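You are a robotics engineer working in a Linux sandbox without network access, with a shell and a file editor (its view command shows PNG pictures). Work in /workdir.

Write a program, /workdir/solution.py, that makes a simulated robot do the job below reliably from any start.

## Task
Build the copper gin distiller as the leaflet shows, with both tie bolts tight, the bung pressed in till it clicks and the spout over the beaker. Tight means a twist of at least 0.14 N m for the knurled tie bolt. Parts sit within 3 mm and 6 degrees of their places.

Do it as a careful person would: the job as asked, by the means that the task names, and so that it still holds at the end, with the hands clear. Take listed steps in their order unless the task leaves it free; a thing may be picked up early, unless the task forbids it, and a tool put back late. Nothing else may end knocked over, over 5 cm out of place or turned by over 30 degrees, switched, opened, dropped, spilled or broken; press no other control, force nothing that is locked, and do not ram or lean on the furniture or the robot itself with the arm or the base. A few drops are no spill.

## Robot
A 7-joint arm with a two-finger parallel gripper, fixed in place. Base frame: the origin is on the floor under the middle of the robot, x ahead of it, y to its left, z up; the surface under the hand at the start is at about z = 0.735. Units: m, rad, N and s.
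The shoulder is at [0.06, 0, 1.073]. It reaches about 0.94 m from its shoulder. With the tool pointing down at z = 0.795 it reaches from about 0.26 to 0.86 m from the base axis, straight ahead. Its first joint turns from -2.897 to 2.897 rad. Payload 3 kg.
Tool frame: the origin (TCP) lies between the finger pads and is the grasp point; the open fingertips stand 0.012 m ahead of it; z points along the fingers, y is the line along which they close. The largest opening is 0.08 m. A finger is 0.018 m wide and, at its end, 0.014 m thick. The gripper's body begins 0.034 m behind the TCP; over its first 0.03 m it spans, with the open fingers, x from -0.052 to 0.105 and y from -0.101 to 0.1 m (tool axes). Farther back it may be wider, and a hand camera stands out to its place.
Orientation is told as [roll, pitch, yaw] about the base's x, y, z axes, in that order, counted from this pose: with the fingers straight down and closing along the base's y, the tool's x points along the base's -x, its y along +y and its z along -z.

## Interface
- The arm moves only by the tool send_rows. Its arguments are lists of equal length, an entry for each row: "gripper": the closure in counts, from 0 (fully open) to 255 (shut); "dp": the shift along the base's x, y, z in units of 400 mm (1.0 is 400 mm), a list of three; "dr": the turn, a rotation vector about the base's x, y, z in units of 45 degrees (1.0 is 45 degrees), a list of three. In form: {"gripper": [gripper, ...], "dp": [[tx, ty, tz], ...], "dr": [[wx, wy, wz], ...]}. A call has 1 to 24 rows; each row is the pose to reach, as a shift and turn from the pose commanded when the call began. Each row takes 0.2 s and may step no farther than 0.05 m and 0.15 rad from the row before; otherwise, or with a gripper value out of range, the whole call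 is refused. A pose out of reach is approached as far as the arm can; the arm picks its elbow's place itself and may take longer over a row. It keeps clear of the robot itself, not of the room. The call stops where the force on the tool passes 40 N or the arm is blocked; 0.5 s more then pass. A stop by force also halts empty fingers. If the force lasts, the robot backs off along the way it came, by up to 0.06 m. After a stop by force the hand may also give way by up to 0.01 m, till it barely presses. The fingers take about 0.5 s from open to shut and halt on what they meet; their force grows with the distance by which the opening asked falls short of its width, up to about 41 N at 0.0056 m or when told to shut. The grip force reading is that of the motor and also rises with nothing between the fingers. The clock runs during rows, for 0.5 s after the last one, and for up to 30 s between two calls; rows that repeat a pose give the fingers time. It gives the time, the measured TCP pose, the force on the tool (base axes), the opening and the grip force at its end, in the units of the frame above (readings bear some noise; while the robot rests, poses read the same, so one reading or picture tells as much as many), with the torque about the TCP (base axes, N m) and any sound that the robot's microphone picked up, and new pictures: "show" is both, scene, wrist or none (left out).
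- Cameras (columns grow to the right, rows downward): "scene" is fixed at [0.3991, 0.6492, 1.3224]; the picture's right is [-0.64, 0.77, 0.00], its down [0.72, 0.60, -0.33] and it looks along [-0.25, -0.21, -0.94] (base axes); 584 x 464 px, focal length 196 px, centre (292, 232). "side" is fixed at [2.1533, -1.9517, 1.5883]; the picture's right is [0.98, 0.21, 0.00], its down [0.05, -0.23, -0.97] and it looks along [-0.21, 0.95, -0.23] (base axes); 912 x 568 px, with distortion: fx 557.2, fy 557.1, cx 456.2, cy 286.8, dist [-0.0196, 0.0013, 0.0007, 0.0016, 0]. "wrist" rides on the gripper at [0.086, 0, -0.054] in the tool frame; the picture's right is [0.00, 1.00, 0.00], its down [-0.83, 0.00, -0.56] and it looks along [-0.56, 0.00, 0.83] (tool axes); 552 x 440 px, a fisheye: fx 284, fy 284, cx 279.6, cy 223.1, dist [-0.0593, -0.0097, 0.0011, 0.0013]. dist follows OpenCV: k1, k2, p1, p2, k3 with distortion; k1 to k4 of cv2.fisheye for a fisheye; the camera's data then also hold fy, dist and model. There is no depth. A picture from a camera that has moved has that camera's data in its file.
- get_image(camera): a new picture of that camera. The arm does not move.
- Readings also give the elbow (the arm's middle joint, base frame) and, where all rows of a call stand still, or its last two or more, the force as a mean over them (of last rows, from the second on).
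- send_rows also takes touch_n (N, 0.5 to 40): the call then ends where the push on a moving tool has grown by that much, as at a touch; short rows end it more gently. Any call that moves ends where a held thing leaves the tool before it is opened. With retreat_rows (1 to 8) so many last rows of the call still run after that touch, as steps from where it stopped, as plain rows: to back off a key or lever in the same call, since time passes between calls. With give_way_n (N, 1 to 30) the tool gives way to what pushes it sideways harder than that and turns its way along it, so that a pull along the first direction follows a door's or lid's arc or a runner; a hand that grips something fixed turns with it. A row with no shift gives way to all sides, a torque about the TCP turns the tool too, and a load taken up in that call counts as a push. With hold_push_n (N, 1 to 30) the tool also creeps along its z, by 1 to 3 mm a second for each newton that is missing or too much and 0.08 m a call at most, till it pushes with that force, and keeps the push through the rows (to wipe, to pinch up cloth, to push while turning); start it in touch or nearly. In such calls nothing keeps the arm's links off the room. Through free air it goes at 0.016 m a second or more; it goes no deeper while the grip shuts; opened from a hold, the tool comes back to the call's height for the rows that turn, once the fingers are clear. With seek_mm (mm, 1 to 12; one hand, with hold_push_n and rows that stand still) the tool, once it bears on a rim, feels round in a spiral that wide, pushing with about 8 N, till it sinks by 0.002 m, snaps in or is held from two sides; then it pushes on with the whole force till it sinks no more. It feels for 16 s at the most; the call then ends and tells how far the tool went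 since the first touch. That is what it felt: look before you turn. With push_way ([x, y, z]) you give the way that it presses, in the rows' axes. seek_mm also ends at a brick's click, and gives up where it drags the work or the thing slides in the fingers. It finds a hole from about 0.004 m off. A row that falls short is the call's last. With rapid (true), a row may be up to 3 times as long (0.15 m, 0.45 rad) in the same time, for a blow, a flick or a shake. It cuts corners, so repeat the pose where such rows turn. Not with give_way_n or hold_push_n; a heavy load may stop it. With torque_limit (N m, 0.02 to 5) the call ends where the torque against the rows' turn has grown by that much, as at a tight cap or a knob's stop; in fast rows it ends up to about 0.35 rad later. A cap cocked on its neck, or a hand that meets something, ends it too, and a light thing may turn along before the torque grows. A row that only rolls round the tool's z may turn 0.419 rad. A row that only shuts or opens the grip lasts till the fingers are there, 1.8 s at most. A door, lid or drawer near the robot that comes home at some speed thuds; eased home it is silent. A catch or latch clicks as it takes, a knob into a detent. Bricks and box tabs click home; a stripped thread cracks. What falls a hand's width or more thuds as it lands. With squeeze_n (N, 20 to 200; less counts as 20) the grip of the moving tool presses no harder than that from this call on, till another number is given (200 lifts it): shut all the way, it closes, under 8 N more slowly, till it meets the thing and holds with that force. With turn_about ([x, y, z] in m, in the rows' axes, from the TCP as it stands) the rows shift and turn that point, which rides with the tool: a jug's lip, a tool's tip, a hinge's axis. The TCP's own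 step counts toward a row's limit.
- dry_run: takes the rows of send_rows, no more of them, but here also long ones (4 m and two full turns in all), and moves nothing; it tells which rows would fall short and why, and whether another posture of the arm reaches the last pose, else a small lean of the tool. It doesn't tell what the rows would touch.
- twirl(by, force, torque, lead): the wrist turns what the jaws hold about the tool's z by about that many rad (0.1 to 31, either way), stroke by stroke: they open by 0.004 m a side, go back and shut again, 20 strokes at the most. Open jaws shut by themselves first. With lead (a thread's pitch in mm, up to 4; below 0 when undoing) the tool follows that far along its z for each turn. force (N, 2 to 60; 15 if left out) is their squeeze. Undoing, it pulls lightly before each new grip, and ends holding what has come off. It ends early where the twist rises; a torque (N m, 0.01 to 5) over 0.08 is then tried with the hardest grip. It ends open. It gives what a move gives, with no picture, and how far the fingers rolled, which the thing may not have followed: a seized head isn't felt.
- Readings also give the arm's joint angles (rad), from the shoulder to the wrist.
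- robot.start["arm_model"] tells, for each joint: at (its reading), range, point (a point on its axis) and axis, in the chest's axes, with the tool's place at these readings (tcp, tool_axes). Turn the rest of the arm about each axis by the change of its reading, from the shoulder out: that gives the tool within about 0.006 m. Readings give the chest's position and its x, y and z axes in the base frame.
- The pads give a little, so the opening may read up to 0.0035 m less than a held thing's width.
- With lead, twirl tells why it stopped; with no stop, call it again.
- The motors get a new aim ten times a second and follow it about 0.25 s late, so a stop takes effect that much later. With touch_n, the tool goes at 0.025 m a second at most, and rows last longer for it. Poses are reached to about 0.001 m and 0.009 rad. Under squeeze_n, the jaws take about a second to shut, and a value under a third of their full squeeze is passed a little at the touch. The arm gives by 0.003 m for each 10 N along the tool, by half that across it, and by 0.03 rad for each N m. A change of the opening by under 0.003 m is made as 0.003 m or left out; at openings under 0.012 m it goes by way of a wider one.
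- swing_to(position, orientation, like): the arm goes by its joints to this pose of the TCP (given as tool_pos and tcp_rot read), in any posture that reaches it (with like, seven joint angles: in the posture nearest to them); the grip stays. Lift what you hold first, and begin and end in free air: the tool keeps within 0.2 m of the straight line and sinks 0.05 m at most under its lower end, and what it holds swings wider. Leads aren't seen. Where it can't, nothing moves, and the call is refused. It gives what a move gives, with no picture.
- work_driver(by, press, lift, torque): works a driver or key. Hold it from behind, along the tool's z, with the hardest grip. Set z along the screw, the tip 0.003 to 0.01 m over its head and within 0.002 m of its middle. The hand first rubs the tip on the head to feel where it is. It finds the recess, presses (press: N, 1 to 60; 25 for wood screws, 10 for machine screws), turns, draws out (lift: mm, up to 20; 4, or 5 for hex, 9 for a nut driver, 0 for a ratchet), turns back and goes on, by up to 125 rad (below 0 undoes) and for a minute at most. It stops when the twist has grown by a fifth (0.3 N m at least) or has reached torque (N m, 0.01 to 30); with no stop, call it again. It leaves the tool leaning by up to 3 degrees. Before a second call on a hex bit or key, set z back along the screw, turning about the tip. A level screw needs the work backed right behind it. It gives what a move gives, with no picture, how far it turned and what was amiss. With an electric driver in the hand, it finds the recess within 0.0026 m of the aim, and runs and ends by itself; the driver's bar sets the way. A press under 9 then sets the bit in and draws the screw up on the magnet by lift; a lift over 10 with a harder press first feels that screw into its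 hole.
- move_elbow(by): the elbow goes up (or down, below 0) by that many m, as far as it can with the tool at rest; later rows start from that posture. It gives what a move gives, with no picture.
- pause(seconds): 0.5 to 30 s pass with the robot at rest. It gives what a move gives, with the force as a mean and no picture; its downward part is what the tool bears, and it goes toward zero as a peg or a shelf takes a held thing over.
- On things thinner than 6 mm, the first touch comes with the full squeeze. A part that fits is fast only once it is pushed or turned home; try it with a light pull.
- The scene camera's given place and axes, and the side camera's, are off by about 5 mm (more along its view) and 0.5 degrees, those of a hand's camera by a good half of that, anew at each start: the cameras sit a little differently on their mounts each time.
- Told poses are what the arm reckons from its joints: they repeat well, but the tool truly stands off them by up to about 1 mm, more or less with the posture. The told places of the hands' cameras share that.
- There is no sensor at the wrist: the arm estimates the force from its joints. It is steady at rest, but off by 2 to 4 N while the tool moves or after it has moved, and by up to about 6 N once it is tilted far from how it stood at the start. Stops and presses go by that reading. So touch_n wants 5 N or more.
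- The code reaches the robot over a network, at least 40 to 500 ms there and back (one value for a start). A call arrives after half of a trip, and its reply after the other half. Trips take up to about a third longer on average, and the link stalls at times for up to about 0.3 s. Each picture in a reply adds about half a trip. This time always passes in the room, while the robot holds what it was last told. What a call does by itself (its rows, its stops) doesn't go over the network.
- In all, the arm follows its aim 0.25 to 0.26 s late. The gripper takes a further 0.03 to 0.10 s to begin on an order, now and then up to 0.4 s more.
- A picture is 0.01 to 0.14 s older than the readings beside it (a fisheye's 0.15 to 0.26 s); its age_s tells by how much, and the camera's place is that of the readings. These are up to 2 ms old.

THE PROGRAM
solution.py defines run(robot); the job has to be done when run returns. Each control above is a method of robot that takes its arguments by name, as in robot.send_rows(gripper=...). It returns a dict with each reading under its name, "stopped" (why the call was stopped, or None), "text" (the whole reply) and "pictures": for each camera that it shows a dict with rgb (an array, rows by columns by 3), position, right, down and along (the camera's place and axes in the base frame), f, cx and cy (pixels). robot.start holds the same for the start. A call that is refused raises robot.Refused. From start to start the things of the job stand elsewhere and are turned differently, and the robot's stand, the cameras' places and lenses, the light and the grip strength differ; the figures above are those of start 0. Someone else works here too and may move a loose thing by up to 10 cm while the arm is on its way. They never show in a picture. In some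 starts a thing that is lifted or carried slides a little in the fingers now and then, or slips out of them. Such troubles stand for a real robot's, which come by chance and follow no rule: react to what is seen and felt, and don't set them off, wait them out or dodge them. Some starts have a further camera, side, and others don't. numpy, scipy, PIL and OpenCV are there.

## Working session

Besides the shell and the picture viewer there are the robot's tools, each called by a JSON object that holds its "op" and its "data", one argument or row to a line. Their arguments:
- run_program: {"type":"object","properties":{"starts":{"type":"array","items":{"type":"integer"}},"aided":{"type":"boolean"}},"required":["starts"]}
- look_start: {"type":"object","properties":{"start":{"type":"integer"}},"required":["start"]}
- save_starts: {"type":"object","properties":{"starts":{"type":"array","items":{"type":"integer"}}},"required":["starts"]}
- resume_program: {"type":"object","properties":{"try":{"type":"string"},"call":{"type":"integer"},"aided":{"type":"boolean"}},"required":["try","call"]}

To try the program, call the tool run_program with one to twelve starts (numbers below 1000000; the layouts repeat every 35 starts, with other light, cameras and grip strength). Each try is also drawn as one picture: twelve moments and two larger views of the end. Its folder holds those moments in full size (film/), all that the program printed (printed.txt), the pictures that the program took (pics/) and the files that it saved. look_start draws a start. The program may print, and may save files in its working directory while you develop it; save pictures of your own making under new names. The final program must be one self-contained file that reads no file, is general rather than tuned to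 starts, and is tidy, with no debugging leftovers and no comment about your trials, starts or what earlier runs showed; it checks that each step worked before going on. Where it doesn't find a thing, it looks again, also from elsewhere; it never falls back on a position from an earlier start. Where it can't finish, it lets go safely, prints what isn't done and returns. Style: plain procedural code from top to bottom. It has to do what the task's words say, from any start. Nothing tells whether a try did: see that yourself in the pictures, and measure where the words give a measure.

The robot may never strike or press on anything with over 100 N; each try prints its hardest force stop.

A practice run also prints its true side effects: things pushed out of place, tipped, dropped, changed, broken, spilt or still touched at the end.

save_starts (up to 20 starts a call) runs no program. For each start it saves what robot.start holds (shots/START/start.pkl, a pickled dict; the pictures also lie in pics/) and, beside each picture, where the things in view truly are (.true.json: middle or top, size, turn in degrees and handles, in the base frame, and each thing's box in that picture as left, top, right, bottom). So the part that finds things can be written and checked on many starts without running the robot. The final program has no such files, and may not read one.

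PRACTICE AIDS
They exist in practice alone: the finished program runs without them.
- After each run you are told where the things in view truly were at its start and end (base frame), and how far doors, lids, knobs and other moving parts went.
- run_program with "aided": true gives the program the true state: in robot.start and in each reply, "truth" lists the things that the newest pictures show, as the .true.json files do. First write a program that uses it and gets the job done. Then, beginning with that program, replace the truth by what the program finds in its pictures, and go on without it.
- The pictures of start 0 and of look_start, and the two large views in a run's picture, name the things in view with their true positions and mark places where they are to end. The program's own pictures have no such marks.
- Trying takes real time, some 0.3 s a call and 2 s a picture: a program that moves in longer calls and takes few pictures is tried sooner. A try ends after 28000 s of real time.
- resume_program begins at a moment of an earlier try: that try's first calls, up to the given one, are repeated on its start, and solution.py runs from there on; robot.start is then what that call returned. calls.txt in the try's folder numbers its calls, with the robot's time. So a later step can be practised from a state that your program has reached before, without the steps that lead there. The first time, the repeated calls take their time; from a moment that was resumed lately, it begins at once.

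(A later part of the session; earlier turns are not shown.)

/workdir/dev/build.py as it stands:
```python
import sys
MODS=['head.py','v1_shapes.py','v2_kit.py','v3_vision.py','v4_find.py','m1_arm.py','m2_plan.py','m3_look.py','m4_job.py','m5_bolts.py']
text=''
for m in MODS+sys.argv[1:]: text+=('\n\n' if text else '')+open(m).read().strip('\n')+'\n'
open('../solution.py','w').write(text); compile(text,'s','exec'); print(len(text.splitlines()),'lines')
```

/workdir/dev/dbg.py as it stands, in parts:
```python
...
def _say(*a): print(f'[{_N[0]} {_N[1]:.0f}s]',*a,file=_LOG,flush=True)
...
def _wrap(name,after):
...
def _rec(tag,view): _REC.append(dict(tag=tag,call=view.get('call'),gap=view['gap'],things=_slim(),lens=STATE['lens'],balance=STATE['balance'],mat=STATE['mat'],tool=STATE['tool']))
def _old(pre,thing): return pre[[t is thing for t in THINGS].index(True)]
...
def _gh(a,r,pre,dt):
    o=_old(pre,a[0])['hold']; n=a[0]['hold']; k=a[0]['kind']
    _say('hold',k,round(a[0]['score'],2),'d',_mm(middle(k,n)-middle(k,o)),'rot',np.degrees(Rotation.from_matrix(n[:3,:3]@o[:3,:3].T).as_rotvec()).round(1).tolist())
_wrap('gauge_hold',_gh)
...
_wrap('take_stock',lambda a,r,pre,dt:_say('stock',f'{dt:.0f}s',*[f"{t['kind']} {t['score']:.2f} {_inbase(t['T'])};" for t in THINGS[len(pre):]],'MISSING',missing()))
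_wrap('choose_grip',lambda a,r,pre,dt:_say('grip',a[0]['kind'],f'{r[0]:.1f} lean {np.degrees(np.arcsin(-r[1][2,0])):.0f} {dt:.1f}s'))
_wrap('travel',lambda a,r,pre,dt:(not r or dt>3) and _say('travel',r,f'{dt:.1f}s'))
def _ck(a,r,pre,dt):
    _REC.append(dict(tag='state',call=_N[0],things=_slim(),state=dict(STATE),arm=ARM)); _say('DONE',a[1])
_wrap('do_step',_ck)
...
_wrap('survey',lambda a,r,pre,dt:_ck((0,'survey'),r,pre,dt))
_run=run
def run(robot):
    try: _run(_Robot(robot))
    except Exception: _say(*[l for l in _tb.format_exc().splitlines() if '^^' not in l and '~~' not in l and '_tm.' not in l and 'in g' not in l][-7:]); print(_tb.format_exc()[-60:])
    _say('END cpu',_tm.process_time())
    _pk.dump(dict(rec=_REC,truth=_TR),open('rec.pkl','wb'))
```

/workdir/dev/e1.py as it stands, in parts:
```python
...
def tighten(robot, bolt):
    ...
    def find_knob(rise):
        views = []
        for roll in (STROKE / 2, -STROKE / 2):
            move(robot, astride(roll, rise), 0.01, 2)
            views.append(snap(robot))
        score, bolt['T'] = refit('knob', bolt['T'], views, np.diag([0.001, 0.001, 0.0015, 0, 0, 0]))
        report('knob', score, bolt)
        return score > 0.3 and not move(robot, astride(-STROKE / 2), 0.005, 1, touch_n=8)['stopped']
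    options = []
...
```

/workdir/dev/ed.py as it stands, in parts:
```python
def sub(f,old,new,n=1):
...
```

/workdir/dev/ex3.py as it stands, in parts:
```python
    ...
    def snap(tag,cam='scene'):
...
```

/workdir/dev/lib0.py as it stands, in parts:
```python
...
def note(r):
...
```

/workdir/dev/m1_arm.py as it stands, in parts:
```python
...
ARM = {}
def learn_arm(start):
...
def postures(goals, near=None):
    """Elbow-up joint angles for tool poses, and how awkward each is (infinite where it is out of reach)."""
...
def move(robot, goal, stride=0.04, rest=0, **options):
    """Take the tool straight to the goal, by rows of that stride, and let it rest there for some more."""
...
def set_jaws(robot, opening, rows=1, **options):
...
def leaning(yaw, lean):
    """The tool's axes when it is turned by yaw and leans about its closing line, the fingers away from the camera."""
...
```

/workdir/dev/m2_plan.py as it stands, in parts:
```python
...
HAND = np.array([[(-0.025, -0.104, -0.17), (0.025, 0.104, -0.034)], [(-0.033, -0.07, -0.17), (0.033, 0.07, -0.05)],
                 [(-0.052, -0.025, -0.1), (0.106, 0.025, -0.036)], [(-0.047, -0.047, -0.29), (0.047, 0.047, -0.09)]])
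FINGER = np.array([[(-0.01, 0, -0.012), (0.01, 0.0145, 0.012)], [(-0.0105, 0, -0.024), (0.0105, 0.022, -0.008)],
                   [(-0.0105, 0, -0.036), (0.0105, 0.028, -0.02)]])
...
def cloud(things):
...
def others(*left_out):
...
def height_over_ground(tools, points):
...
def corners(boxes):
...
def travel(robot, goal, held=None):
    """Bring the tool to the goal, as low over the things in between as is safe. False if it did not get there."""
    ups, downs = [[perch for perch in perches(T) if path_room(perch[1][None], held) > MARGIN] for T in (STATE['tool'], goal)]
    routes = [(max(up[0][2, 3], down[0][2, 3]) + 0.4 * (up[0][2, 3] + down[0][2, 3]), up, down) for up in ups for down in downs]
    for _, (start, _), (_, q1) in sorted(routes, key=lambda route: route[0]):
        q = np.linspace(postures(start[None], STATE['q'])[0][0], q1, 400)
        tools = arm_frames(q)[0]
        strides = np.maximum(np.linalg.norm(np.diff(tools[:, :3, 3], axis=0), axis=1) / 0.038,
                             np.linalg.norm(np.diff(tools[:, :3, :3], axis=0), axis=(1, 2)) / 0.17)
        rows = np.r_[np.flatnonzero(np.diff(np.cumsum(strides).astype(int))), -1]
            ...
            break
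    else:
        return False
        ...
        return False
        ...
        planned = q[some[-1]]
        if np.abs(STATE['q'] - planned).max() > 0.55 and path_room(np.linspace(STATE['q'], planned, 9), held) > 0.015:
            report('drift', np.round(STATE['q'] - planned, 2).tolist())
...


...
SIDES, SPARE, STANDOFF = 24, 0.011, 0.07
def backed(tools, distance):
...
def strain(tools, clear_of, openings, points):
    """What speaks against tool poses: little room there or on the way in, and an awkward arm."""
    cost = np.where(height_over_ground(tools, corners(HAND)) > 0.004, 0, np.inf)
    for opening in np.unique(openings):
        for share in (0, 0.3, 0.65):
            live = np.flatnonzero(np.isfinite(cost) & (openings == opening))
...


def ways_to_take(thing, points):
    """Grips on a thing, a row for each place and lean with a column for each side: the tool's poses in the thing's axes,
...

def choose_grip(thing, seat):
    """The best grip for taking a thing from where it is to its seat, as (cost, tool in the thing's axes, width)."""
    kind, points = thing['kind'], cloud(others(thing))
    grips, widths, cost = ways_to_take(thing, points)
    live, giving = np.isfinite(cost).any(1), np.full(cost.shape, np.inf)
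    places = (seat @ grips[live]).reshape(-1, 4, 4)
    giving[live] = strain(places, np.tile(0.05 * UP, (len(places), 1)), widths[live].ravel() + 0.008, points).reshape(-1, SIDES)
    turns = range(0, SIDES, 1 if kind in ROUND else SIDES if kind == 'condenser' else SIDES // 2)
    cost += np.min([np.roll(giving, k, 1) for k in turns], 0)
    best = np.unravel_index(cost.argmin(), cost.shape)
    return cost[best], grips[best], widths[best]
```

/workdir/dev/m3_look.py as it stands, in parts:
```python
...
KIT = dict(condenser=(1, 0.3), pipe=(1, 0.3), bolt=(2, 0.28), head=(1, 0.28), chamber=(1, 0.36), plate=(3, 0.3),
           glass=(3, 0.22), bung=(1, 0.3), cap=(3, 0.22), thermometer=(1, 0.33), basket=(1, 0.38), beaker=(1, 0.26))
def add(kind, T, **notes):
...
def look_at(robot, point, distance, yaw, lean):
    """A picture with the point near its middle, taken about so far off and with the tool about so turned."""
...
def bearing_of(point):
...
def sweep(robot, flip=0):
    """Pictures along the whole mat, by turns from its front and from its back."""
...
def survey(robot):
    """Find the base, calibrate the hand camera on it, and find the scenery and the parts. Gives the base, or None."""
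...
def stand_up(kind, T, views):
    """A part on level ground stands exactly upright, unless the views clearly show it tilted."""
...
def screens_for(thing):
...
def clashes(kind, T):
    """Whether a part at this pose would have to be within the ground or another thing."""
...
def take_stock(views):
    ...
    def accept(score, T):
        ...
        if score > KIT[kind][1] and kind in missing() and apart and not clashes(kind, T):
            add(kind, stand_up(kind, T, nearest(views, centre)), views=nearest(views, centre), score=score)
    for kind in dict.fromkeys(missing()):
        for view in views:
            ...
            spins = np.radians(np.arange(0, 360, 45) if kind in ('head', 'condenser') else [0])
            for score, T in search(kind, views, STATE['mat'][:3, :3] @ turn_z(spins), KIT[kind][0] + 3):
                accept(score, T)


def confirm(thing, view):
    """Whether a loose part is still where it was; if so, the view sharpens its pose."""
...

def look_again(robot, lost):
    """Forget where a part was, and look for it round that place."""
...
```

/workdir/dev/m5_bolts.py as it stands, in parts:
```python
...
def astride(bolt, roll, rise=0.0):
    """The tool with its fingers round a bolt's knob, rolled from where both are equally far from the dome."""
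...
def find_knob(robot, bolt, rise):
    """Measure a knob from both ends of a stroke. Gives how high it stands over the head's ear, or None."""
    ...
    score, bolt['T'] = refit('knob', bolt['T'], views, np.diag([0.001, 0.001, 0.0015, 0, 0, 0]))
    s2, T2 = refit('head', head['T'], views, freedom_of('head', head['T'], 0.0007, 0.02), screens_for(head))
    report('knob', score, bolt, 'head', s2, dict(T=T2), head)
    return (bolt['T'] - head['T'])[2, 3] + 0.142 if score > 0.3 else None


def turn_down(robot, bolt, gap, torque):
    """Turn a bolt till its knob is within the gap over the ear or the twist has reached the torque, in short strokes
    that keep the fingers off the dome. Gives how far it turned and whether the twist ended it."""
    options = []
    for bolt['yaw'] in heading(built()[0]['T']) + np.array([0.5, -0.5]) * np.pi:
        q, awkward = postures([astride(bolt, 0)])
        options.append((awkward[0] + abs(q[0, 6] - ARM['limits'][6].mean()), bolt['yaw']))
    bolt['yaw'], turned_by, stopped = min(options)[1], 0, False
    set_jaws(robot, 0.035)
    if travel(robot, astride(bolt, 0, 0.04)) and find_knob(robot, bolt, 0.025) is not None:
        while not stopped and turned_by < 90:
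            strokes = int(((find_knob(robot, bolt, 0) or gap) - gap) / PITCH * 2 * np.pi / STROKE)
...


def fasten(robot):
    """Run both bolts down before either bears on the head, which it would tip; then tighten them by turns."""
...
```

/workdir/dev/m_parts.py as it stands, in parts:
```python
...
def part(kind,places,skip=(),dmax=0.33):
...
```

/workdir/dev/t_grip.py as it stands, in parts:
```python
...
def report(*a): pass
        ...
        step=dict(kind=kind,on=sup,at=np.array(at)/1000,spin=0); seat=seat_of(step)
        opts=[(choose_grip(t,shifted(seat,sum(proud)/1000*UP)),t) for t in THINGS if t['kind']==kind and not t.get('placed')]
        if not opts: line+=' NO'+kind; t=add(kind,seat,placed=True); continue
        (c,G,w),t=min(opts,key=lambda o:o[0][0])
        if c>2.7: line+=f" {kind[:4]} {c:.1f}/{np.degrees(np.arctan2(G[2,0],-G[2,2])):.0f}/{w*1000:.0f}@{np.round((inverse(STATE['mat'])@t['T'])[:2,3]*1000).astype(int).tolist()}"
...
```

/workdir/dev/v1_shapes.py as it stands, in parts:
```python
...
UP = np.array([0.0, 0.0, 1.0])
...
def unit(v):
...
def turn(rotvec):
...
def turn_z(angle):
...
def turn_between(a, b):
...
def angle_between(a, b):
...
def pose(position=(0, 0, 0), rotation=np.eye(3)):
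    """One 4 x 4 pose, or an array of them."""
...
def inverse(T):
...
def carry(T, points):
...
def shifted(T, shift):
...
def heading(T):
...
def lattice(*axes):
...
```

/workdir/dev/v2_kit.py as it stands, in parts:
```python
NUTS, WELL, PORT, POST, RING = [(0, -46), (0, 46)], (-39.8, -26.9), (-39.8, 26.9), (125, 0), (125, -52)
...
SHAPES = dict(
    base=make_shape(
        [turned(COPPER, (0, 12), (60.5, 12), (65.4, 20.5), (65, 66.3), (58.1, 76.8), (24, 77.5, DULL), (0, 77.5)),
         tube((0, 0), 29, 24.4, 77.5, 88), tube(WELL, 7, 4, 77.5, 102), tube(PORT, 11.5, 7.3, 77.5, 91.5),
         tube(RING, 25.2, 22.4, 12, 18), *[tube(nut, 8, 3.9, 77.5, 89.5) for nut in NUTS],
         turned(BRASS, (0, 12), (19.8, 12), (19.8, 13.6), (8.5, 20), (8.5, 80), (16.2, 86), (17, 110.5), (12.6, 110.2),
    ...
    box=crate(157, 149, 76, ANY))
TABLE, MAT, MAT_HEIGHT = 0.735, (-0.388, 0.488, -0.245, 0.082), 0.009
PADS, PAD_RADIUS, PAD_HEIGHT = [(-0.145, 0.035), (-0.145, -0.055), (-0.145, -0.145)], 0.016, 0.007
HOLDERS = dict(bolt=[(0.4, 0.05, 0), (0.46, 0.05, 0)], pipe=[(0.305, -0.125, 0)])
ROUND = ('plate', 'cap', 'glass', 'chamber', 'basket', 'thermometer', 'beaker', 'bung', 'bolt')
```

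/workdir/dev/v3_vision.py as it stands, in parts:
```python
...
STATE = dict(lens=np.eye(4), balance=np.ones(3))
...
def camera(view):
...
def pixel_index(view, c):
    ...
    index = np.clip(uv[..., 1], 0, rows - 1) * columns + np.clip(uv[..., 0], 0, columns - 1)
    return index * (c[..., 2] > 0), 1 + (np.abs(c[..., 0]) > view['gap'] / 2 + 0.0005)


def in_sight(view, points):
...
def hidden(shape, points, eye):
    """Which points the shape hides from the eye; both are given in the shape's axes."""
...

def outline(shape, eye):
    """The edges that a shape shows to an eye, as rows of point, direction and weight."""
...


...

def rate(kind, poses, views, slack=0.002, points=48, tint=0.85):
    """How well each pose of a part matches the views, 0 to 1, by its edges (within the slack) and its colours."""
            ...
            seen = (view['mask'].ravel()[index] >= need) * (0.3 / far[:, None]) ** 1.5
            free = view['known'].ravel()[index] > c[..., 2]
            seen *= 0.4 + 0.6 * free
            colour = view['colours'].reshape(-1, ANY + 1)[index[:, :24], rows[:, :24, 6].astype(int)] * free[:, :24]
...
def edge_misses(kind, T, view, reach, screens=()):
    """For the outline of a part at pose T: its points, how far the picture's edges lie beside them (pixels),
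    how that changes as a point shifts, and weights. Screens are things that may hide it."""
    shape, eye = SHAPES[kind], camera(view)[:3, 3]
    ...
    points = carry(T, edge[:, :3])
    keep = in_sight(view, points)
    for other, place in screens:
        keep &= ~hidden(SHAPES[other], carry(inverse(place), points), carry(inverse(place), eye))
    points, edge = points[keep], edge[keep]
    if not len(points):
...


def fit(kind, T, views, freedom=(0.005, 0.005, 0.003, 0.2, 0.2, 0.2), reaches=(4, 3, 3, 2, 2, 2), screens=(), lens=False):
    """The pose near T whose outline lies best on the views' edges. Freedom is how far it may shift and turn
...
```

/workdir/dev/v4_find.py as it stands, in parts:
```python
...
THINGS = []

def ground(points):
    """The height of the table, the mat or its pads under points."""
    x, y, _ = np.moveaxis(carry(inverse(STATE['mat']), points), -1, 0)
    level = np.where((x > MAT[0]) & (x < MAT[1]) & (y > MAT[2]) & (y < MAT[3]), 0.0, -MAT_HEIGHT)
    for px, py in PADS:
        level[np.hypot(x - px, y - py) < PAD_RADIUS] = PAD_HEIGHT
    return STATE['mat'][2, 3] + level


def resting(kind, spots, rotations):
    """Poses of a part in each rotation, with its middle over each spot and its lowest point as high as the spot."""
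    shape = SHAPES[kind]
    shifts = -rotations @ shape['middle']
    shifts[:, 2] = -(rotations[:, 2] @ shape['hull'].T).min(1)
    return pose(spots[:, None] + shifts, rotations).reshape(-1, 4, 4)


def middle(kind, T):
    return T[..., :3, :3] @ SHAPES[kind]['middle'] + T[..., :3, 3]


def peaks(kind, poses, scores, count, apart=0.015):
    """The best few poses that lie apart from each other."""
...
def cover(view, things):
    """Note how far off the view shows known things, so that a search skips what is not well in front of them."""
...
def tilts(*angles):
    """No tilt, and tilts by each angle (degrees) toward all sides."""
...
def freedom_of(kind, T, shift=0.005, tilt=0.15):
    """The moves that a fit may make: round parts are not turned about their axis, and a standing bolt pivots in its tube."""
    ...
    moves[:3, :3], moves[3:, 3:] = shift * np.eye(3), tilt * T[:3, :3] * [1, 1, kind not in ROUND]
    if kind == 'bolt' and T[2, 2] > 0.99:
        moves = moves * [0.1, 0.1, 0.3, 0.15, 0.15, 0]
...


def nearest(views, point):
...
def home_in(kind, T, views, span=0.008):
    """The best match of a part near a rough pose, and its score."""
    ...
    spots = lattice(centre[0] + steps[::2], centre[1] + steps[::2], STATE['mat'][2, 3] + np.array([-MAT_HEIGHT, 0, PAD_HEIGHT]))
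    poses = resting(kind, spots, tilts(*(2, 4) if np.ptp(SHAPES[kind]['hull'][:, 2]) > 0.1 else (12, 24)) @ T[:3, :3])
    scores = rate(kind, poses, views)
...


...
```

View /workdir/dev/m1.png

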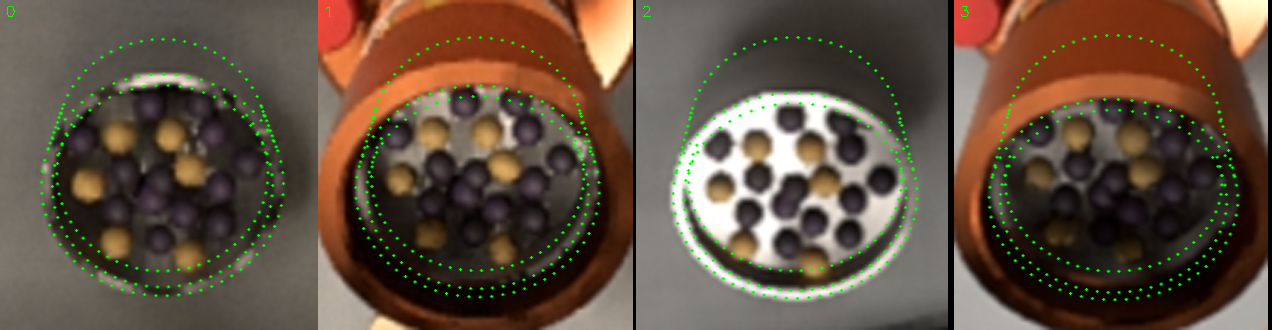

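```bash
cd /workdir/dev; mkdir -p old/ctx6; cp v?_*.py m[1-5]_*.py dbg.py old/ctx6/; cat > tmp.py <<'E'
from ed import *
# ---- kit
sub('v2_kit.py',"TABLE, MAT, MAT_HEIGHT = 0.735, (-0.388, 0.488, -0.245, 0.082), 0.009\n",
"TABLE, MAT, MAT_HEIGHT = 0.735, (-0.388, 0.488, -0.245, 0.082), 0.009\nBOARD, BOARD_HEIGHT, BOILER_RADIUS, BOILER_HEIGHT = (-0.075, 0.175, -0.08, 0.08), 0.012, 0.058, 0.0775\n")
s=open('v2_kit.py').read()
s+='''# How a part can lie once it has fallen over: its tilt and its turn about its own axis (degrees).
LIES = dict(plate=[(150, 0), (90, 0)], cap=[(90, 0), (180, 0)], glass=[(90, 0)], chamber=[(90, 0), (180, 0)],
            basket=[(90, 0), (180, 0)], beaker=[(90, 0), (180, 0)], bung=[(60, 0), (90, 0), (180, 0)],
            thermometer=[(66, 0), (90, 0), (180, 0)], bolt=[(88, 0)], pipe=[(90, 0)],
            head=[(118, 75), (118, 105), (144, 0), (180, 0)], condenser=[(90, 76), (90, 284), (104, 28), (104, 332), (90, 180)])
'''
open('v2_kit.py','w').write(s)
# ---- vision
sub('v3_vision.py',"1 + (np.abs(c[..., 0]) > view['gap'] / 2 + 0.0005)","1 + (np.abs(c[..., 0]) > view['gap'] / 2 - 0.001)")
sub('v3_vision.py',"def rate(kind, poses, views, slack=0.002, points=48, tint=0.85):","def rate(kind, poses, views, slack=0.002, points=48, tint=0.85, screens=()):")
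sub('v3_vision.py',"""            free = view['known'].ravel()[index] > c[..., 2]
""","""            if screens:
                seen *= ~screened(view, carry(camera(view), c.reshape(-1, 3)), screens).reshape(seen.shape)
            free = view['known'].ravel()[index] > c[..., 2]
""")
sub('v3_vision.py',"""def outline(shape, eye):""",'''def screened(view, points, screens):
    """Which points lie behind the screens, things that are given as (kind, pose)."""
    out = np.zeros(len(points), bool)
    for kind, T in screens:
        out |= hidden(SHAPES[kind], carry(inverse(T), points), carry(inverse(T), camera(view)[:3, 3]))
    return out


def outline(shape, eye):''')
sub('v3_vision.py',"""    keep = in_sight(view, points)
    for other, place in screens:
        keep &= ~hidden(SHAPES[other], carry(inverse(place), points), carry(inverse(place), eye))
""","""    keep = in_sight(view, points) & ~screened(view, points, screens)
""")
sub('v3_vision.py',"how that changes as a point shifts, and weights. Screens are things that may hide it.","how that changes as a point shifts, and weights.")
# ---- finding
put('v4_find.py','ground','''
def ground(points):
    """The height of the table, the mat, its pads, the still's board or its boiler under points."""
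    x, y, _ = np.moveaxis(carry(inverse(STATE['mat']), points), -1, 0)
    level = np.full(x.shape, -MAT_HEIGHT)
    for (x0, x1, y0, y1), height in ((MAT, 0), (BOARD, BOARD_HEIGHT)):
        level[(x > x0) & (x < x1) & (y > y0) & (y < y1)] = height
    for px, py, radius, height in [(*pad, PAD_RADIUS, PAD_HEIGHT) for pad in PADS] + [(0, 0, BOILER_RADIUS, BOILER_HEIGHT)]:
        level[np.hypot(x - px, y - py) < radius] = height
    return STATE['mat'][2, 3] + level


def table_spots(step):
    spots = carry(STATE['mat'], lattice(np.arange(-0.52, 0.57, step), np.arange(-0.285, 0.22, step), [0]))
    return np.c_[spots[:, :2], ground(spots)]
''')
put('v4_find.py','resting','''
def resting(kind, spots, rotations):
    """Poses of a part in the rotations, with its middle over the spots and its lowest point as high as they are."""
    shape = SHAPES[kind]
    shifts = -rotations @ shape['middle']
    shifts[..., 2] = -(rotations[..., 2, :] @ shape['hull'].T).min(-1)
    return pose(spots + shifts, rotations).reshape(-1, 4, 4)


def size_of(kind):
    return np.linalg.norm(SHAPES[kind]['hull'] - SHAPES[kind]['middle'], axis=1).max()
''')
put('v4_find.py','judge','''
def judge(kind, T, views, tint=0.85, screens=()):
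    return float(rate(kind, T[None], views, 0.0005, 232, tint, screens)[0])
''')
sub('v4_find.py',"poses = resting(kind, spots, tilts(","poses = resting(kind, spots[:, None], tilts(")
sub('v4_find.py',"if kind == 'bolt' and T[2, 2] > 0.99:","if kind == 'bolt' and T[2, 2] > 0.99 and T[2, 3] < STATE['mat'][2, 3] + 0.02:")
put('v4_find.py','search','''
def search(kind, views, spots, rotations, count):
    """The likeliest rough poses of a part that rests on one of the spots in one of the rotations."""
    scores = np.array([rate(kind, resting(kind, spots, R), views, 0.0025, 36) for R in rotations])
    best = np.argsort(-scores.max(0))[:2000]
    return peaks(kind, resting(kind, spots[best], rotations[scores.argmax(0)[best]]), scores.max(0)[best], count)


def headings(kind, tilt, spin):
    """The rotations of a part that lies so tilted and turned, all round in steps that suit its size."""
    count = 1 if kind in ROUND and tilt % 180 == 0 else int(size_of(kind) * 1000)
    return turn_z(np.arange(count) * 2 * np.pi / count) @ turn([np.radians(tilt), 0, 0]) @ turn_z(np.radians(spin))


def scatter(kind, T, moves, count):
    """Poses strewn round T within about three times the moves, and how far off each one is."""
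    centre = middle(kind, T)
    draws = np.random.default_rng(0).normal(size=(count, moves.shape[1])) * np.linspace(0, 1.8, count)[:, None] ** 0.5
    changes = draws @ moves.T
    return pose(centre + changes[:, :3], turn(changes[:, 3:])) @ shifted(T, -centre), (draws ** 2).sum(1)


def close_in(kind, T, views, screens=()):
    """The best match of a part, however it is tilted, near a rough pose, and its score."""
    views = nearest(views, middle(kind, T))
    for scale in (1, 0.6, 0.3):
        moves = freedom_of(kind, T, 0.003 * scale, min(0.2, 0.006 / size_of(kind)) * scale)
        poses = scatter(kind, T, moves, 1500)[0]
        T = poses[rate(kind, poses, views, 0.0025 * scale, 100).argmax()]
    T = fit(kind, T, views, freedom_of(kind, T), (3, 2, 2, 2), screens)
    return judge(kind, T, views, screens=screens), T
''')
put('v4_find.py','refit','''
def refit(kind, T, views, moves, screens=(), bonus=1.04):
    """The best match of a part within about three times the moves from pose T, and its score by edges alone.
    The match nearest to T gets the bonus."""
    poses, offsets = scatter(kind, T, moves, 2500)
    scores = rate(kind, poses, views, 0.0012, 100, 0) - 0.002 * offsets
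    found = [fit(kind, start, views, moves * 0.5, (4, 3, 2, 2, 2), screens) for start in (T, *poses[np.argsort(-scores)[:9:3]])]
    scores = np.array([judge(kind, match, views, 0, screens) for match in found])
    best = (scores * [bonus, 1, 1, 1]).argmax()
    return scores[best], found[best]
''')
# ---- planning
sub('m2_plan.py',"np.abs(STATE['q'] - planned).max() > 0.55","np.abs(STATE['q'] - planned).max() > 0.4")
put('m2_plan.py','choose_grip','''
def choose_grip(thing, seat):
    """The best grip on a thing, as (cost, tool in the thing's axes, width, whether it can be seated with that grip).
    Where no grip does for that, it is the one that lets the hand turn it most nearly upright."""
    kind, points = thing['kind'], cloud(others(thing))
    grips, widths, taking = ways_to_take(thing, points)
    live, giving = np.isfinite(taking).any(1), np.full(taking.shape, np.inf)
    places = (seat @ grips[live]).reshape(-1, 4, 4)
    giving[live] = strain(places, np.tile(0.05 * UP, (len(places), 1)), widths[live].ravel() + 0.008, points).reshape(-1, SIDES)
    turns = range(0, SIDES, 1 if kind in ROUND else SIDES if kind == 'condenser' else SIDES // 2)
    cost = taking + np.min([np.roll(giving, k, 1) for k in turns], 0)
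    direct = np.isfinite(cost.min())
    if not direct:
        cost = 20 + taking + 1.5 * np.arccos(np.clip(-grips[..., 2, 2], -1, 1)) ** 2
    best = np.unravel_index(cost.argmin(), cost.shape)
    return cost[best], grips[best], widths[best], direct
''')
sub('m2_plan.py',"""    cost = np.where(height_over_ground(tools, corners(HAND)) > 0.004, 0, np.inf)
    for opening""","""    cost = np.where(height_over_ground(tools, corners(HAND)) > 0.004, 0, np.inf)
    clear_of = np.broadcast_to(clear_of, (len(tools), 3))
    for opening""")
sub('m2_plan.py',"np.tile(0.05 * UP, (len(places), 1))","0.05 * UP")
# ---- looking
sub('m3_look.py',"""            add(kind, stand_up(kind, T, nearest(views, centre)), views=nearest(views, centre), score=score)
""","""            add(kind, stand_up(kind, T, nearest(views, centre)), views=nearest(views, centre), score=score)
""")
sub('m3_look.py',"""            for score, T in search(kind, views, STATE['mat'][:3, :3] @ turn_z(spins), KIT[kind][0] + 3):
                accept(score, T)
""","""            spots = table_spots(0.003 if size_of(kind) < 0.025 else 0.005)
            rough = search(kind, views, spots[spots[:, 2] < STATE['mat'][2, 3] + 0.02], turn_z(spins), KIT[kind][0] + 3)
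            for score, T in sorted([home_in(kind, T, views) for T in rough], key=lambda entry: -entry[0]):
                accept(score, T)
""")
put('m3_look.py','look_again','''
def inspect(robot, thing):
    """Look at a part closely from three sides, to settle its pose and which end of it is which. False if it isn't there."""
    kind, centre, views = thing['kind'], middle(thing['kind'], thing['T']), []
    for yaw in (0, 1.7, -1.7):
        views += look_at(robot, centre, 0.14 + 0.7 * size_of(kind), bearing_of(centre) + yaw, -0.1)
    reversed_pose = thing['T'] @ pose(2 * SHAPES[kind]['middle'] * UP, turn([0, np.pi, 0]))
    poses = [thing['T']] if kind == 'glass' else [thing['T'], reversed_pose]
    found = [close_in(kind, T, views, screens_for(thing)) for T in poses]
    report('inspect', kind, *[x for score, T in found for x in (score, dict(T=T))])
    score, T = max(found, key=lambda entry: entry[0])
    thing.update(T=stand_up(kind, T, views), views=views, score=score)
    return score > KIT[kind][1] + 0.05


def pick_out(robot, kind, views, spots, guesses):
    """The missing part that the views show at one of the guessed poses or anywhere on the spots, however it lies, or None."""
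    for view in views:
        cover(view, [thing for thing in THINGS if thing['kind'] not in ('holders', 'base')])
    rough = [T for lie in [(0, 0), *LIES[kind]] for T in search(kind, views, spots, headings(kind, *lie), 4)]
    found = [close_in(kind, T, views, screens_for(None)) for T in rough + guesses]
    found = [(score, T) for score, T in found if score > 0.5 * KIT[kind][1] and not clashes(kind, T)]
    report('found', kind, *[x for score, T in sorted(found, key=lambda entry: -entry[0])[:4] for x in (score, dict(T=T))])
    if found:
        scores, poses = map(np.array, zip(*found))
        for T in peaks(kind, poses, scores, 3):
            if inspect(robot, add(kind, T)):
                return THINGS[-1]
            THINGS.pop()
    return None


def look_for(robot, kind, guesses):
    """Find a missing part: round the first of the guessed poses, then all over the table. None if it isn't seen."""
    views, spots, thing = [], table_spots(0.003 if size_of(kind) < 0.025 else 0.005), None
    holders = [STATE['mat'] @ pose(spot) for spot in HOLDERS.get(kind, ())]
    if guesses:
        centre = np.r_[middle(kind, guesses[0])[:2], STATE['mat'][2, 3]]
        for yaw, lean in ((0, -0.4), (1.7, -0.1), (-1.7, -0.1)):
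            views += look_at(robot, centre, 0.33, bearing_of(centre) + yaw, lean)
        thing = pick_out(robot, kind, views, spots[np.linalg.norm(spots - centre, axis=1) < 0.2], guesses + holders)
    return thing or pick_out(robot, kind, views + sweep(robot, 1), spots, holders)
''')
E
python tmp.py
cat > m4_job.py <<'E'

# ---------------------------------------------------------------- taking and placing

SQUEEZE = 30
UNSTEADY = ('thermometer', 'bolt', 'condenser', 'pipe')
# The leaflet's steps: the part, what takes it, its seat on that, how deep it goes in, and how far it stays proud (mm).
TIER = [('cap', 'plate', (0, 0, 13), 10.7), ('glass', 'plate', (0, 0, 9), 4)]
STEPS = [('beaker', 'base', (*RING, 14), 4), ('thermometer', 'base', (*WELL, 78), 24), ('bung', 'base', (*PORT, 79.8), 12, 7),
         ('plate', 'base', (0, 0, 84.2), 4), *TIER, ('plate', 'glass', (0, 0, 24.1), 4), *TIER, ('plate', 'glass', (0, 0, 24.1), 4), *TIER,
         ('chamber', 'glass', (0, 0, 24.1), 4), ('basket', 'chamber', (0, 0, 8), 32, 14), ('head', 'chamber', (0, 0, 36), 4),
         *[('bolt', 'base head', (*nut, 77), 152, 8.5) for nut in NUTS],
         ('condenser', 'base', (*POST, 89.2), 21), ('pipe', 'head condenser', (0, 0, 31), 13)]


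def built():
    return [thing for thing in THINGS if thing['kind'] == 'base' or thing.get('placed')]


def centred(kind, hold):
    """A part's pose in the tool's axes once the pads have closed on it."""
    x, _, z = inverse(hold)[:3, 3]
    point, line = np.array([0, 0, z]), hold[:3, 2]
    if kind == 'pipe':
        point, line = (point + [np.copysign(0.0625, x), 0, 0], line) if abs(x) > 0.03 else ([0, 0, 0.0515], hold[:3, 0])
    R = turn_between(line, line * [1, 0, 1]) @ hold[:3, :3]
    return pose(carry(hold, point) * [1, 0, 1] - R @ point, R)


def holds(thing):
    return abs(STATE['gap'] - thing['width'] + 0.0005) < 0.0035


def take(robot, thing, grip):
    """Pick a part up; False if it is no longer there or the fingers missed it."""
    set_jaws(robot, thing['width'] + SPARE)
    if not travel(robot, backed(thing['T'] @ grip, STANDOFF)) or not confirm(thing, snap(robot)):
        return False
    move(robot, backed(thing['T'] @ grip, 0.03), 0.02)
    blocked = move(robot, thing['T'] @ grip, 0.005, 1, touch_n=8)['stopped']
    if not blocked and confirm(thing, snap(robot)):
        if np.linalg.norm((thing['T'] @ grip - STATE['tool'])[:3, 3]) > 0.0008:
            move(robot, thing['T'] @ grip, 0.002, 1)
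        thing['hold'] = centred(thing['kind'], inverse(STATE['tool']) @ thing['T'])
        set_jaws(robot, 0, 2, squeeze_n=SQUEEZE)
        lift = 0.025 * UP
        if thing['T'][2, 2] > 0.98:
            lift = thing['T'][:3, 2] * (thing.get('sunk', 0.05 if thing['kind'] == 'bolt' else 0.015) + 0.01)
        if holds(thing) and not move(robot, shifted(STATE['tool'], lift), 0.008)['stopped']:
            return True
        set_jaws(robot, thing['width'] + SPARE)
    move(robot, backed(STATE['tool'], STANDOFF), 0.02)
    return False


def gauge_hold(thing, view, doubt):
    """Measure how the part sits in the fingers, where it may have slid down or swung. In doubt, the view counts for more."""
    kind, tool = thing['kind'], STATE['tool']
    T, axes = tool @ thing['hold'], tool[:3, :3]
    lever = middle(kind, T) - tool[:3, 3]
    moves = np.block([[axes, np.cross(axes.T, lever).T], [np.zeros((3, 3)), axes]])
    slide = np.r_[axes @ (axes[2] * [1, 0, 1]), 0, 0, 0] * 0.002
    spin = np.r_[np.cross(T[:3, 2], middle(kind, T) - T[:3, 3]), T[:3, 2]] * 0.03 * (kind in ('head', 'condenser', 'pipe'))
    shift = 0.0006 if doubt else 0.00015
    swing = (0.002 if doubt or kind in ('pipe', 'condenser') else 0.0002) / max(0.03, np.linalg.norm(lever))
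    loose = np.c_[moves * [shift, 0.0004, shift, 0.05 if kind == 'pipe' else 0.005, swing, 0.005], slide, spin]
    if kind == 'bolt':
        kind, loose = 'knob', np.c_[np.r_[axes * shift, np.zeros((3, 3))], slide]
    thing['score'], T = refit(kind, T, [view], loose, [(other['kind'], other['T']) for other in built()], 1.04 if doubt else 1.2)
    thing.update(T=T, hold=inverse(tool) @ T)


def gauge_still(view, supports, held=None):
    """Measure, from the arm's present posture, where the still is and where the parts are that take the next one."""
    def screens(thing):
        return [(other['kind'], other['T']) for other in built() + [held] if other and other is not thing]
    base = built()[0]
    change = fit('base', base['T'], [view], (0.001, 0.001, 0.0007, 0, 0, 0.001), (3, 2, 2), screens(base)) @ inverse(base['T'])
    for thing in built():
        thing['T'] = change @ thing['T']
    for thing in supports:
        if thing is not base:
            freedom = (0.0006, 0.0006, 0.0002, 0, 0, 0.01 * (thing['kind'] not in ROUND))
            thing['T'] = fit(thing['kind'], thing['T'], [view], freedom, (3, 2, 2), screens(thing))


def seat_of(step):
    """Where a step's part belongs, going by the latest poses of what takes it."""
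    base, supports = built()[0]['T'], [thing['T'] for thing in step['on']]
    place, R = supports[0][:3, 3] + base[:3, :3] @ step['at'], base[:3, :3]
    if step['kind'] in ('plate', 'glass', 'chamber', 'head'):
        inward = (base[:3, 3] - place) * [1, 1, 0]
        place += inward * min(0.8, 0.0006 / (np.linalg.norm(inward) + 1e-9))
    if step['kind'] == 'bolt':
        ears = carry(supports[1], [(x / 1000, y / 1000, 0.01) for x, y in NUTS])
        R = turn_between(UP, ears[np.linalg.norm(ears - place, axis=1).argmin()] - place) @ R
    if step['kind'] == 'pipe':
        span = (supports[1] - supports[0])[:3, 3] * [1, 1, 0]
        place, R = place + span / 2, turn_z(np.arctan2(span[1], span[0]))
    return pose(place, R @ turn_z(step['spin']))


def tool_at(thing, step, height, aside=(0, 0)):
    """The tool's pose when the held part is so high over its seat and so far aside. A bolt pivots in the head's ear."""
    lean = turn_between(UP, [-aside[0], -aside[1], 0.15 - height]) if step['depth'] - height > 0.1 else np.eye(3)
    return seat_of(step) @ pose([*aside, height], lean) @ inverse(thing['hold'])


def choose_spin(thing, step):
    """Turn the seat about its axis, as far as the part allows, to suit the hand and the arm. False if no way fits."""
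    kind = thing['kind']
    spins = np.arange(0, 2 * np.pi, np.pi / 18 if kind in ROUND else 2 * np.pi if kind == 'condenser' else np.pi)
    tools = seat_of({**step, 'spin': 0}) @ pose(step['proud'] * UP, turn_z(spins)) @ inverse(thing['hold'])
    cost = strain(tools, (step['depth'] + 0.025) * UP, thing['width'] + 0.008, cloud(others(thing)))
    cost += 0.05 * np.abs(postures(tools)[0] - STATE['q']).max(1)
    if kind == 'bolt':
        cost -= 2 * tools[:, :3, 0] @ unit(built()[0]['T'][:3, :3] @ step['at'] * [1, 1, 0])
    step['spin'] = spins[cost.argmin()]
    return np.isfinite(cost.min())


def aim(robot, thing, step, height, aside=(0, 0), doubt=False):
    """Measure the held part and its seat anew, and bring it so high over the seat. False if that fails."""
    if not holds(thing):
        return False
    view = snap(robot)
    gauge_hold(thing, view, doubt)
    gauge_still(view, step['on'], thing)
    return move(robot, tool_at(thing, step, height, aside), 0.005, 1, touch_n=8)['stopped'] != 'out of reach' and holds(thing)


def enter(robot, thing, step, mouth, floor, enough):
    """Lower the held part from just over a hole's mouth toward the floor (heights over its seat), trying again in
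    widening rings round it till the part gets low enough."""
    rings = [turn_z(np.radians([0, 180, 60, 240, 120, 300]) + 0.5 * k)[:, :2, 0] * 0.0015 * (k + 1) for k in range(2)]
    for tries, aside in enumerate(np.vstack([np.zeros((2, 2)), *rings])):
        if not aim(robot, thing, step, mouth + 0.002, aside, doubt=tries == 1):
            return False
        move(robot, tool_at(thing, step, floor, aside), 0.0015, touch_n=6)
        short = (STATE['tool'] @ thing['hold'] - seat_of(step))[2, 3]
        report(thing['kind'], 'short', short)
        if short < enough or not holds(thing):
            return holds(thing)
        move(robot, shifted(STATE['tool'], (mouth + 0.004 - short) * UP), 0.004, 1)
    return False


def put(robot, thing, step):
    """Carry the held part to its seat and lower it in. False if it would not go in, or if it slipped out on the way."""
    depth, proud = step['depth'], step['proud']
    if not (choose_spin(thing, step) and travel(robot, tool_at(thing, step, depth + 0.025), thing)
            and aim(robot, thing, step, depth + 0.005)):
        return False
    if thing['kind'] == 'bolt':
        return (enter(robot, thing, step, depth, depth - 0.012, depth - 0.009) and aim(robot, thing, step, 0.07)
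                and aim(robot, thing, step, 0.018) and enter(robot, thing, step, 0.0125, 0.0045, 0.011))
    return enter(robot, thing, step, depth, proud - 0.0015, proud + min(0.6 * (depth - proud), 0.005))


def let_go(robot, thing):
    thing['T'] = STATE['tool'] @ thing['hold']
    set_jaws(robot, thing['width'] + 0.008)
    move(robot, shifted(STATE['tool'], 0.04 * UP), 0.01, 1)


def set_down(robot, thing):
    """Put the held part on a free place of the mat, as nearly upright as the hand can turn it, or flat if it is unsteady."""
    kind, points = thing['kind'], cloud(others(thing))
    spots = carry(STATE['mat'], lattice(np.arange(-0.3, 0.41, 0.035), np.arange(-0.16, 0, 0.035), [0]))
    room = np.minimum(cKDTree(points[:, :2]).query(spots[:, :2])[0], size_of(kind) + 0.06)
    spots = spots[np.argsort(0.05 * np.linalg.norm(spots - STATE['tool'][:3, 3], axis=1) - room)[:6]]
    ways = lattice(np.radians(np.arange(0, 360, 30)), np.radians(np.arange(-70, 71, 10)))
    poses = resting(kind, spots[:, None] + 0.001 * UP, np.array([leaning(*way) for way in ways]) @ thing['hold'][:3, :3])
    tools = poses @ inverse(thing['hold'])
    fall = np.maximum(0, np.maximum(0.01 - height_over_ground(tools, corners(HAND)),
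                                    0.003 - height_over_ground(tools, corners(FINGER + [0, thing['width'] / 2, 0]))))
    tools = shifted(tools, fall[:, None] * UP)
    cost = 6 * np.abs(angle_between(poses[:, :3, 2], UP) - np.pi / 2 * (kind in UNSTEADY)) + 100 * fall
    cost += strain(tools, 0.05 * UP, thing['width'] + 0.008, points)
    goal = tools[cost.argmin()]
    if np.isfinite(cost.min()) and travel(robot, shifted(goal, 0.04 * UP), thing):
        move(robot, goal, 0.004, 1, touch_n=6)
    report('set down', kind, float(cost.min()), float(fall[cost.argmin()]), dict(T=STATE['tool'] @ thing['hold']))
    let_go(robot, thing)


def offset(kind, T, seat):
    """How far the farthest point of a part is from where its seat would have it."""
    hull = SHAPES[kind]['hull']
    if kind in ROUND:
        seat = seat @ pose(rotation=turn_z(heading(inverse(seat) @ T)))
    seats = [seat, seat @ pose(rotation=turn_z(np.pi))][:1 + (kind in ('head', 'pipe'))]
    return min(np.linalg.norm(carry(T, hull) - carry(place, hull), axis=1).max() for place in seats)


def seated(robot, thing, step, views):
    """Whether the views show a part, which has left the fingers, in its seat; if so it counts to the still."""
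    kind, screens = thing['kind'], screens_for(thing)
    seat = shifted(seat_of(step), step['proud'] * (kind != 'basket') * UP)
    freedom = (0.001, 0.001, 0.002 if kind == 'bung' else 0.0002, 0, 0, 0.03 * (kind not in ROUND))
    start = pose([*thing['T'][:2, 3], seat[2, 3]], seat[:3, :3]) if offset(kind, thing['T'], seat) < 0.02 else seat
    sitting = fit(kind, start, views, freedom, (4, 3, 2, 2), screens)
    score = judge(kind, sitting, views, 0, screens)
    best, free = refit(kind, sitting, views, freedom_of(kind, sitting, 0.002, 0.04), screens)
    report(kind, 'placed', score, dict(T=sitting), 'free', best, dict(T=free), offset(kind, sitting, seat), offset(kind, free, seat))
    if best < 0.3 or not (offset(kind, free, seat) < 0.0028 or score > 0.8 * best and offset(kind, sitting, seat) < 0.0035):
        return False
    thing.update(T=sitting, placed=True)
    if kind == 'bolt' and not 0.005 < (reach_knob(robot, thing) or 0) < 0.0098:
        thing['placed'] = False
    return thing['placed']


def press_bung(robot, bung, step):
    """Press the bung home with the shut fingertips, harder each time, till it clicks."""
    tools = seat_of(step) @ pose([0, 0, 0.0257 + 0.012], [leaning(yaw, 0) for yaw in np.arange(0, 6.2, 0.26)])
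    cost = strain(tools, 0.04 * UP, 0, cloud(others(bung))) + 0.3 * np.abs(postures(tools)[0] - STATE['q']).max(1)
    home = tools[cost.argmin()]
    set_jaws(robot, 0)
    if not travel(robot, shifted(home, 0.04 * UP)):
        return False
    for force in (20, 28, 36):
        move(robot, shifted(home, 0.014 * UP), 0.01)
        reply = move(robot, shifted(home, -0.018 * UP), 0.0016, touch_n=force)
        report('bung', (STATE['tool'] - home)[2, 3], reply.get('heard'))
        if reply.get('heard'):
            break
    move(robot, shifted(home, 0.04 * UP), 0.01)
    bung['T'] = seat_of(step)
    return bool(reply.get('heard'))


def fit_part(robot, thing, step, grip, direct):
    """One try at a part. True if it sits in its seat; else its pose is the last one known, and the fingers are empty."""
    if not take(robot, thing, grip):
        return False
    if direct and put(robot, thing, step):
        let_go(robot, thing)
        return seated(robot, thing, step, [snap(robot)])
    if STATE['gap'] > 0.004:
        set_down(robot, thing)
    else:
        report('LOST', thing['kind'], dict(T=STATE['tool'] @ thing['hold']))
        let_go(robot, thing)
    return False


def do_step(robot, kind, on, at, depth, proud=0):
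    """Fit one part, finding and taking it anew where it was moved, fell or does not sit right. False if that keeps failing."""
    supports = [[thing for thing in built() if thing['kind'] == name][-1] for name in on.split()]
    step = dict(kind=kind, on=supports, at=np.array(at) / 1000, depth=depth / 1000, proud=proud / 1000, spin=0)
    thing = None
    for _ in range(8):
        seat = shifted(seat_of(step), step['proud'] * UP)
        loose = [thing] if thing else [other for other in THINGS if other['kind'] == kind and not other.get('placed')]
        guesses = [seat]
        if loose:
            (cost, grip, width, direct), thing = min([(choose_grip(other, seat), other) for other in loose], key=lambda way: way[0][0])
            thing['width'] = width
            if np.isfinite(cost) and fit_part(robot, thing, step, grip, direct):
                break
            THINGS[:], guesses = others(thing), [thing['T'], seat]
        thing = look_for(robot, kind, guesses)
        if thing and np.linalg.norm((thing['T'] - seat)[:2, 3]) < 0.02:
            thing['sunk'] = step['depth']
            if seated(robot, thing, step, thing['views']):
                break
    else:
        return False
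    THINGS[:] = others(thing) + [thing]
    return kind != 'bung' or press_bung(robot, thing, step)
E
cat > tmp.py <<'E'
from ed import *
sub('m5_bolts.py',"""    s2, T2 = refit('head', head['T'], views, freedom_of('head', head['T'], 0.0007, 0.02), screens_for(head))
    report('knob', score, bolt, 'head', s2, dict(T=T2), head)
""","""    report('knob', score, bolt)
""")
sub('m5_bolts.py','''def turn_down(robot, bolt, gap, torque):''','''def reach_knob(robot, bolt):
    """Bring the open fingers over a knob. Gives how high it stands over the head's ear, or None."""
    options = []
    for bolt['yaw'] in heading(built()[0]['T']) + np.array([0.5, -0.5]) * np.pi:
        q, awkward = postures([astride(bolt, 0)])
        options.append((awkward[0] + abs(q[0, 6] - ARM['limits'][6].mean()), bolt['yaw']))
    bolt['yaw'] = min(options)[1]
    set_jaws(robot, 0.035)
    return find_knob(robot, bolt, 0.025) if travel(robot, astride(bolt, 0, 0.04)) else None


def turn_down(robot, bolt, gap, torque):''')
sub('m5_bolts.py','''    options = []
    for bolt['yaw'] in heading(built()[0]['T']) + np.array([0.5, -0.5]) * np.pi:
        q, awkward = postures([astride(bolt, 0)])
        options.append((awkward[0] + abs(q[0, 6] - ARM['limits'][6].mean()), bolt['yaw']))
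    bolt['yaw'], turned_by, stopped = min(options)[1], 0, False
    set_jaws(robot, 0.035)
    if travel(robot, astride(bolt, 0, 0.04)) and find_knob(robot, bolt, 0.025) is not None:
''','''    turned_by, stopped = 0, False
    if reach_knob(robot, bolt) is not None:
''')
put('m5_bolts.py','run','''
def run(robot):
    learn_arm(robot.start)
    note(robot.start)
    STATE['grip'] = 0
    if not THINGS and not survey(robot):
        print('Not done: the still was not found, so nothing is built.')
        return
    for number, step in list(enumerate(STEPS))[len(built()) - 1:]:
        if step[0] == 'condenser' and not fasten(robot):
            print('Not done: the tie bolts are not both tight; the condenser and the pipe are not fitted.')
            break
        if not do_step(robot, *step):
            print('Not done:', ', '.join(later[0] for later in STEPS[number:]) + '.')
            break
    else:
        print('The still is built.')
    move(robot, shifted(STATE['tool'], 0.06 * UP), 0.02)
''')
sub('dbg.py',"""_wrap('choose_grip',lambda a,r,pre,dt:_say('grip',a[0]['kind'],f'{r[0]:.1f} lean {np.degrees(np.arcsin(-r[1][2,0])):.0f} {dt:.1f}s'))""",
"""_wrap('choose_grip',lambda a,r,pre,dt:_say('grip' if r[0]<5 else 'GRIP',a[0]['kind'],f'{r[0]:.1f} lean {np.degrees(np.arctan2(r[1][2,0],-r[1][2,2])):.0f} w{r[2]*1000:.0f} {r[3]} {dt:.1f}s'))
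_wrap('pick_out',lambda a,r,pre,dt:(_say('pick_out',r is not None,f'{dt:.0f}s'),_REC.append(dict(tag='pick_out',kind=a[1],calls=[(v['call'],v['gap']) for v in a[2]],guesses=a[4],call=_N[0],things=pre,state=dict(STATE),arm=ARM))))
_wrap('seated',lambda a,r,pre,dt:(r or _say('NOT SEATED'),_rec('seated '+a[1]['kind'],a[3][0])))""")
sub('dbg.py',"_say('DONE',a[1])","_say('DONE' if r is not False else 'FAILED',a[1])")
sub('dbg.py',"""    o=_old(pre,a[0])['hold']; n=a[0]['hold']; k=a[0]['kind']
""","""    o=_old(pre,a[0])['hold']; n=a[0]['hold']; k=a[0]['kind']; _REC.append(dict(tag='hold',call=_N[0],kind=k,old=o,new=n,tool=STATE['tool'],doubt=a[2],state={}))
""")
sub('dbg.py',"_run=run\n","""import os as _os
_START=int(_os.getcwd().split('start')[-1]) if _os.getcwd().split('start')[-1].isdigit() else -1
_say('cwd',_os.getcwd())
_run=run
""")
E
python tmp.py; python build.py dbg.py; sed -i 's/(c,G,w),t=/(c,G,w,_),t=/' t_grip.py; python t_grip.py 1 10; grep -n "cwd" ../runs/018_start0/log.txt | head -2; ls ../runs/018_start0
```

```text
1530 lines
1  ther 2.7/-30/30@[540, 36] 28
10  cap inf/170/22@[-401, -13] 25
calls.txt
film
film.png
log.txt
pics
printed.txt
rec.pkl
solution.py
```

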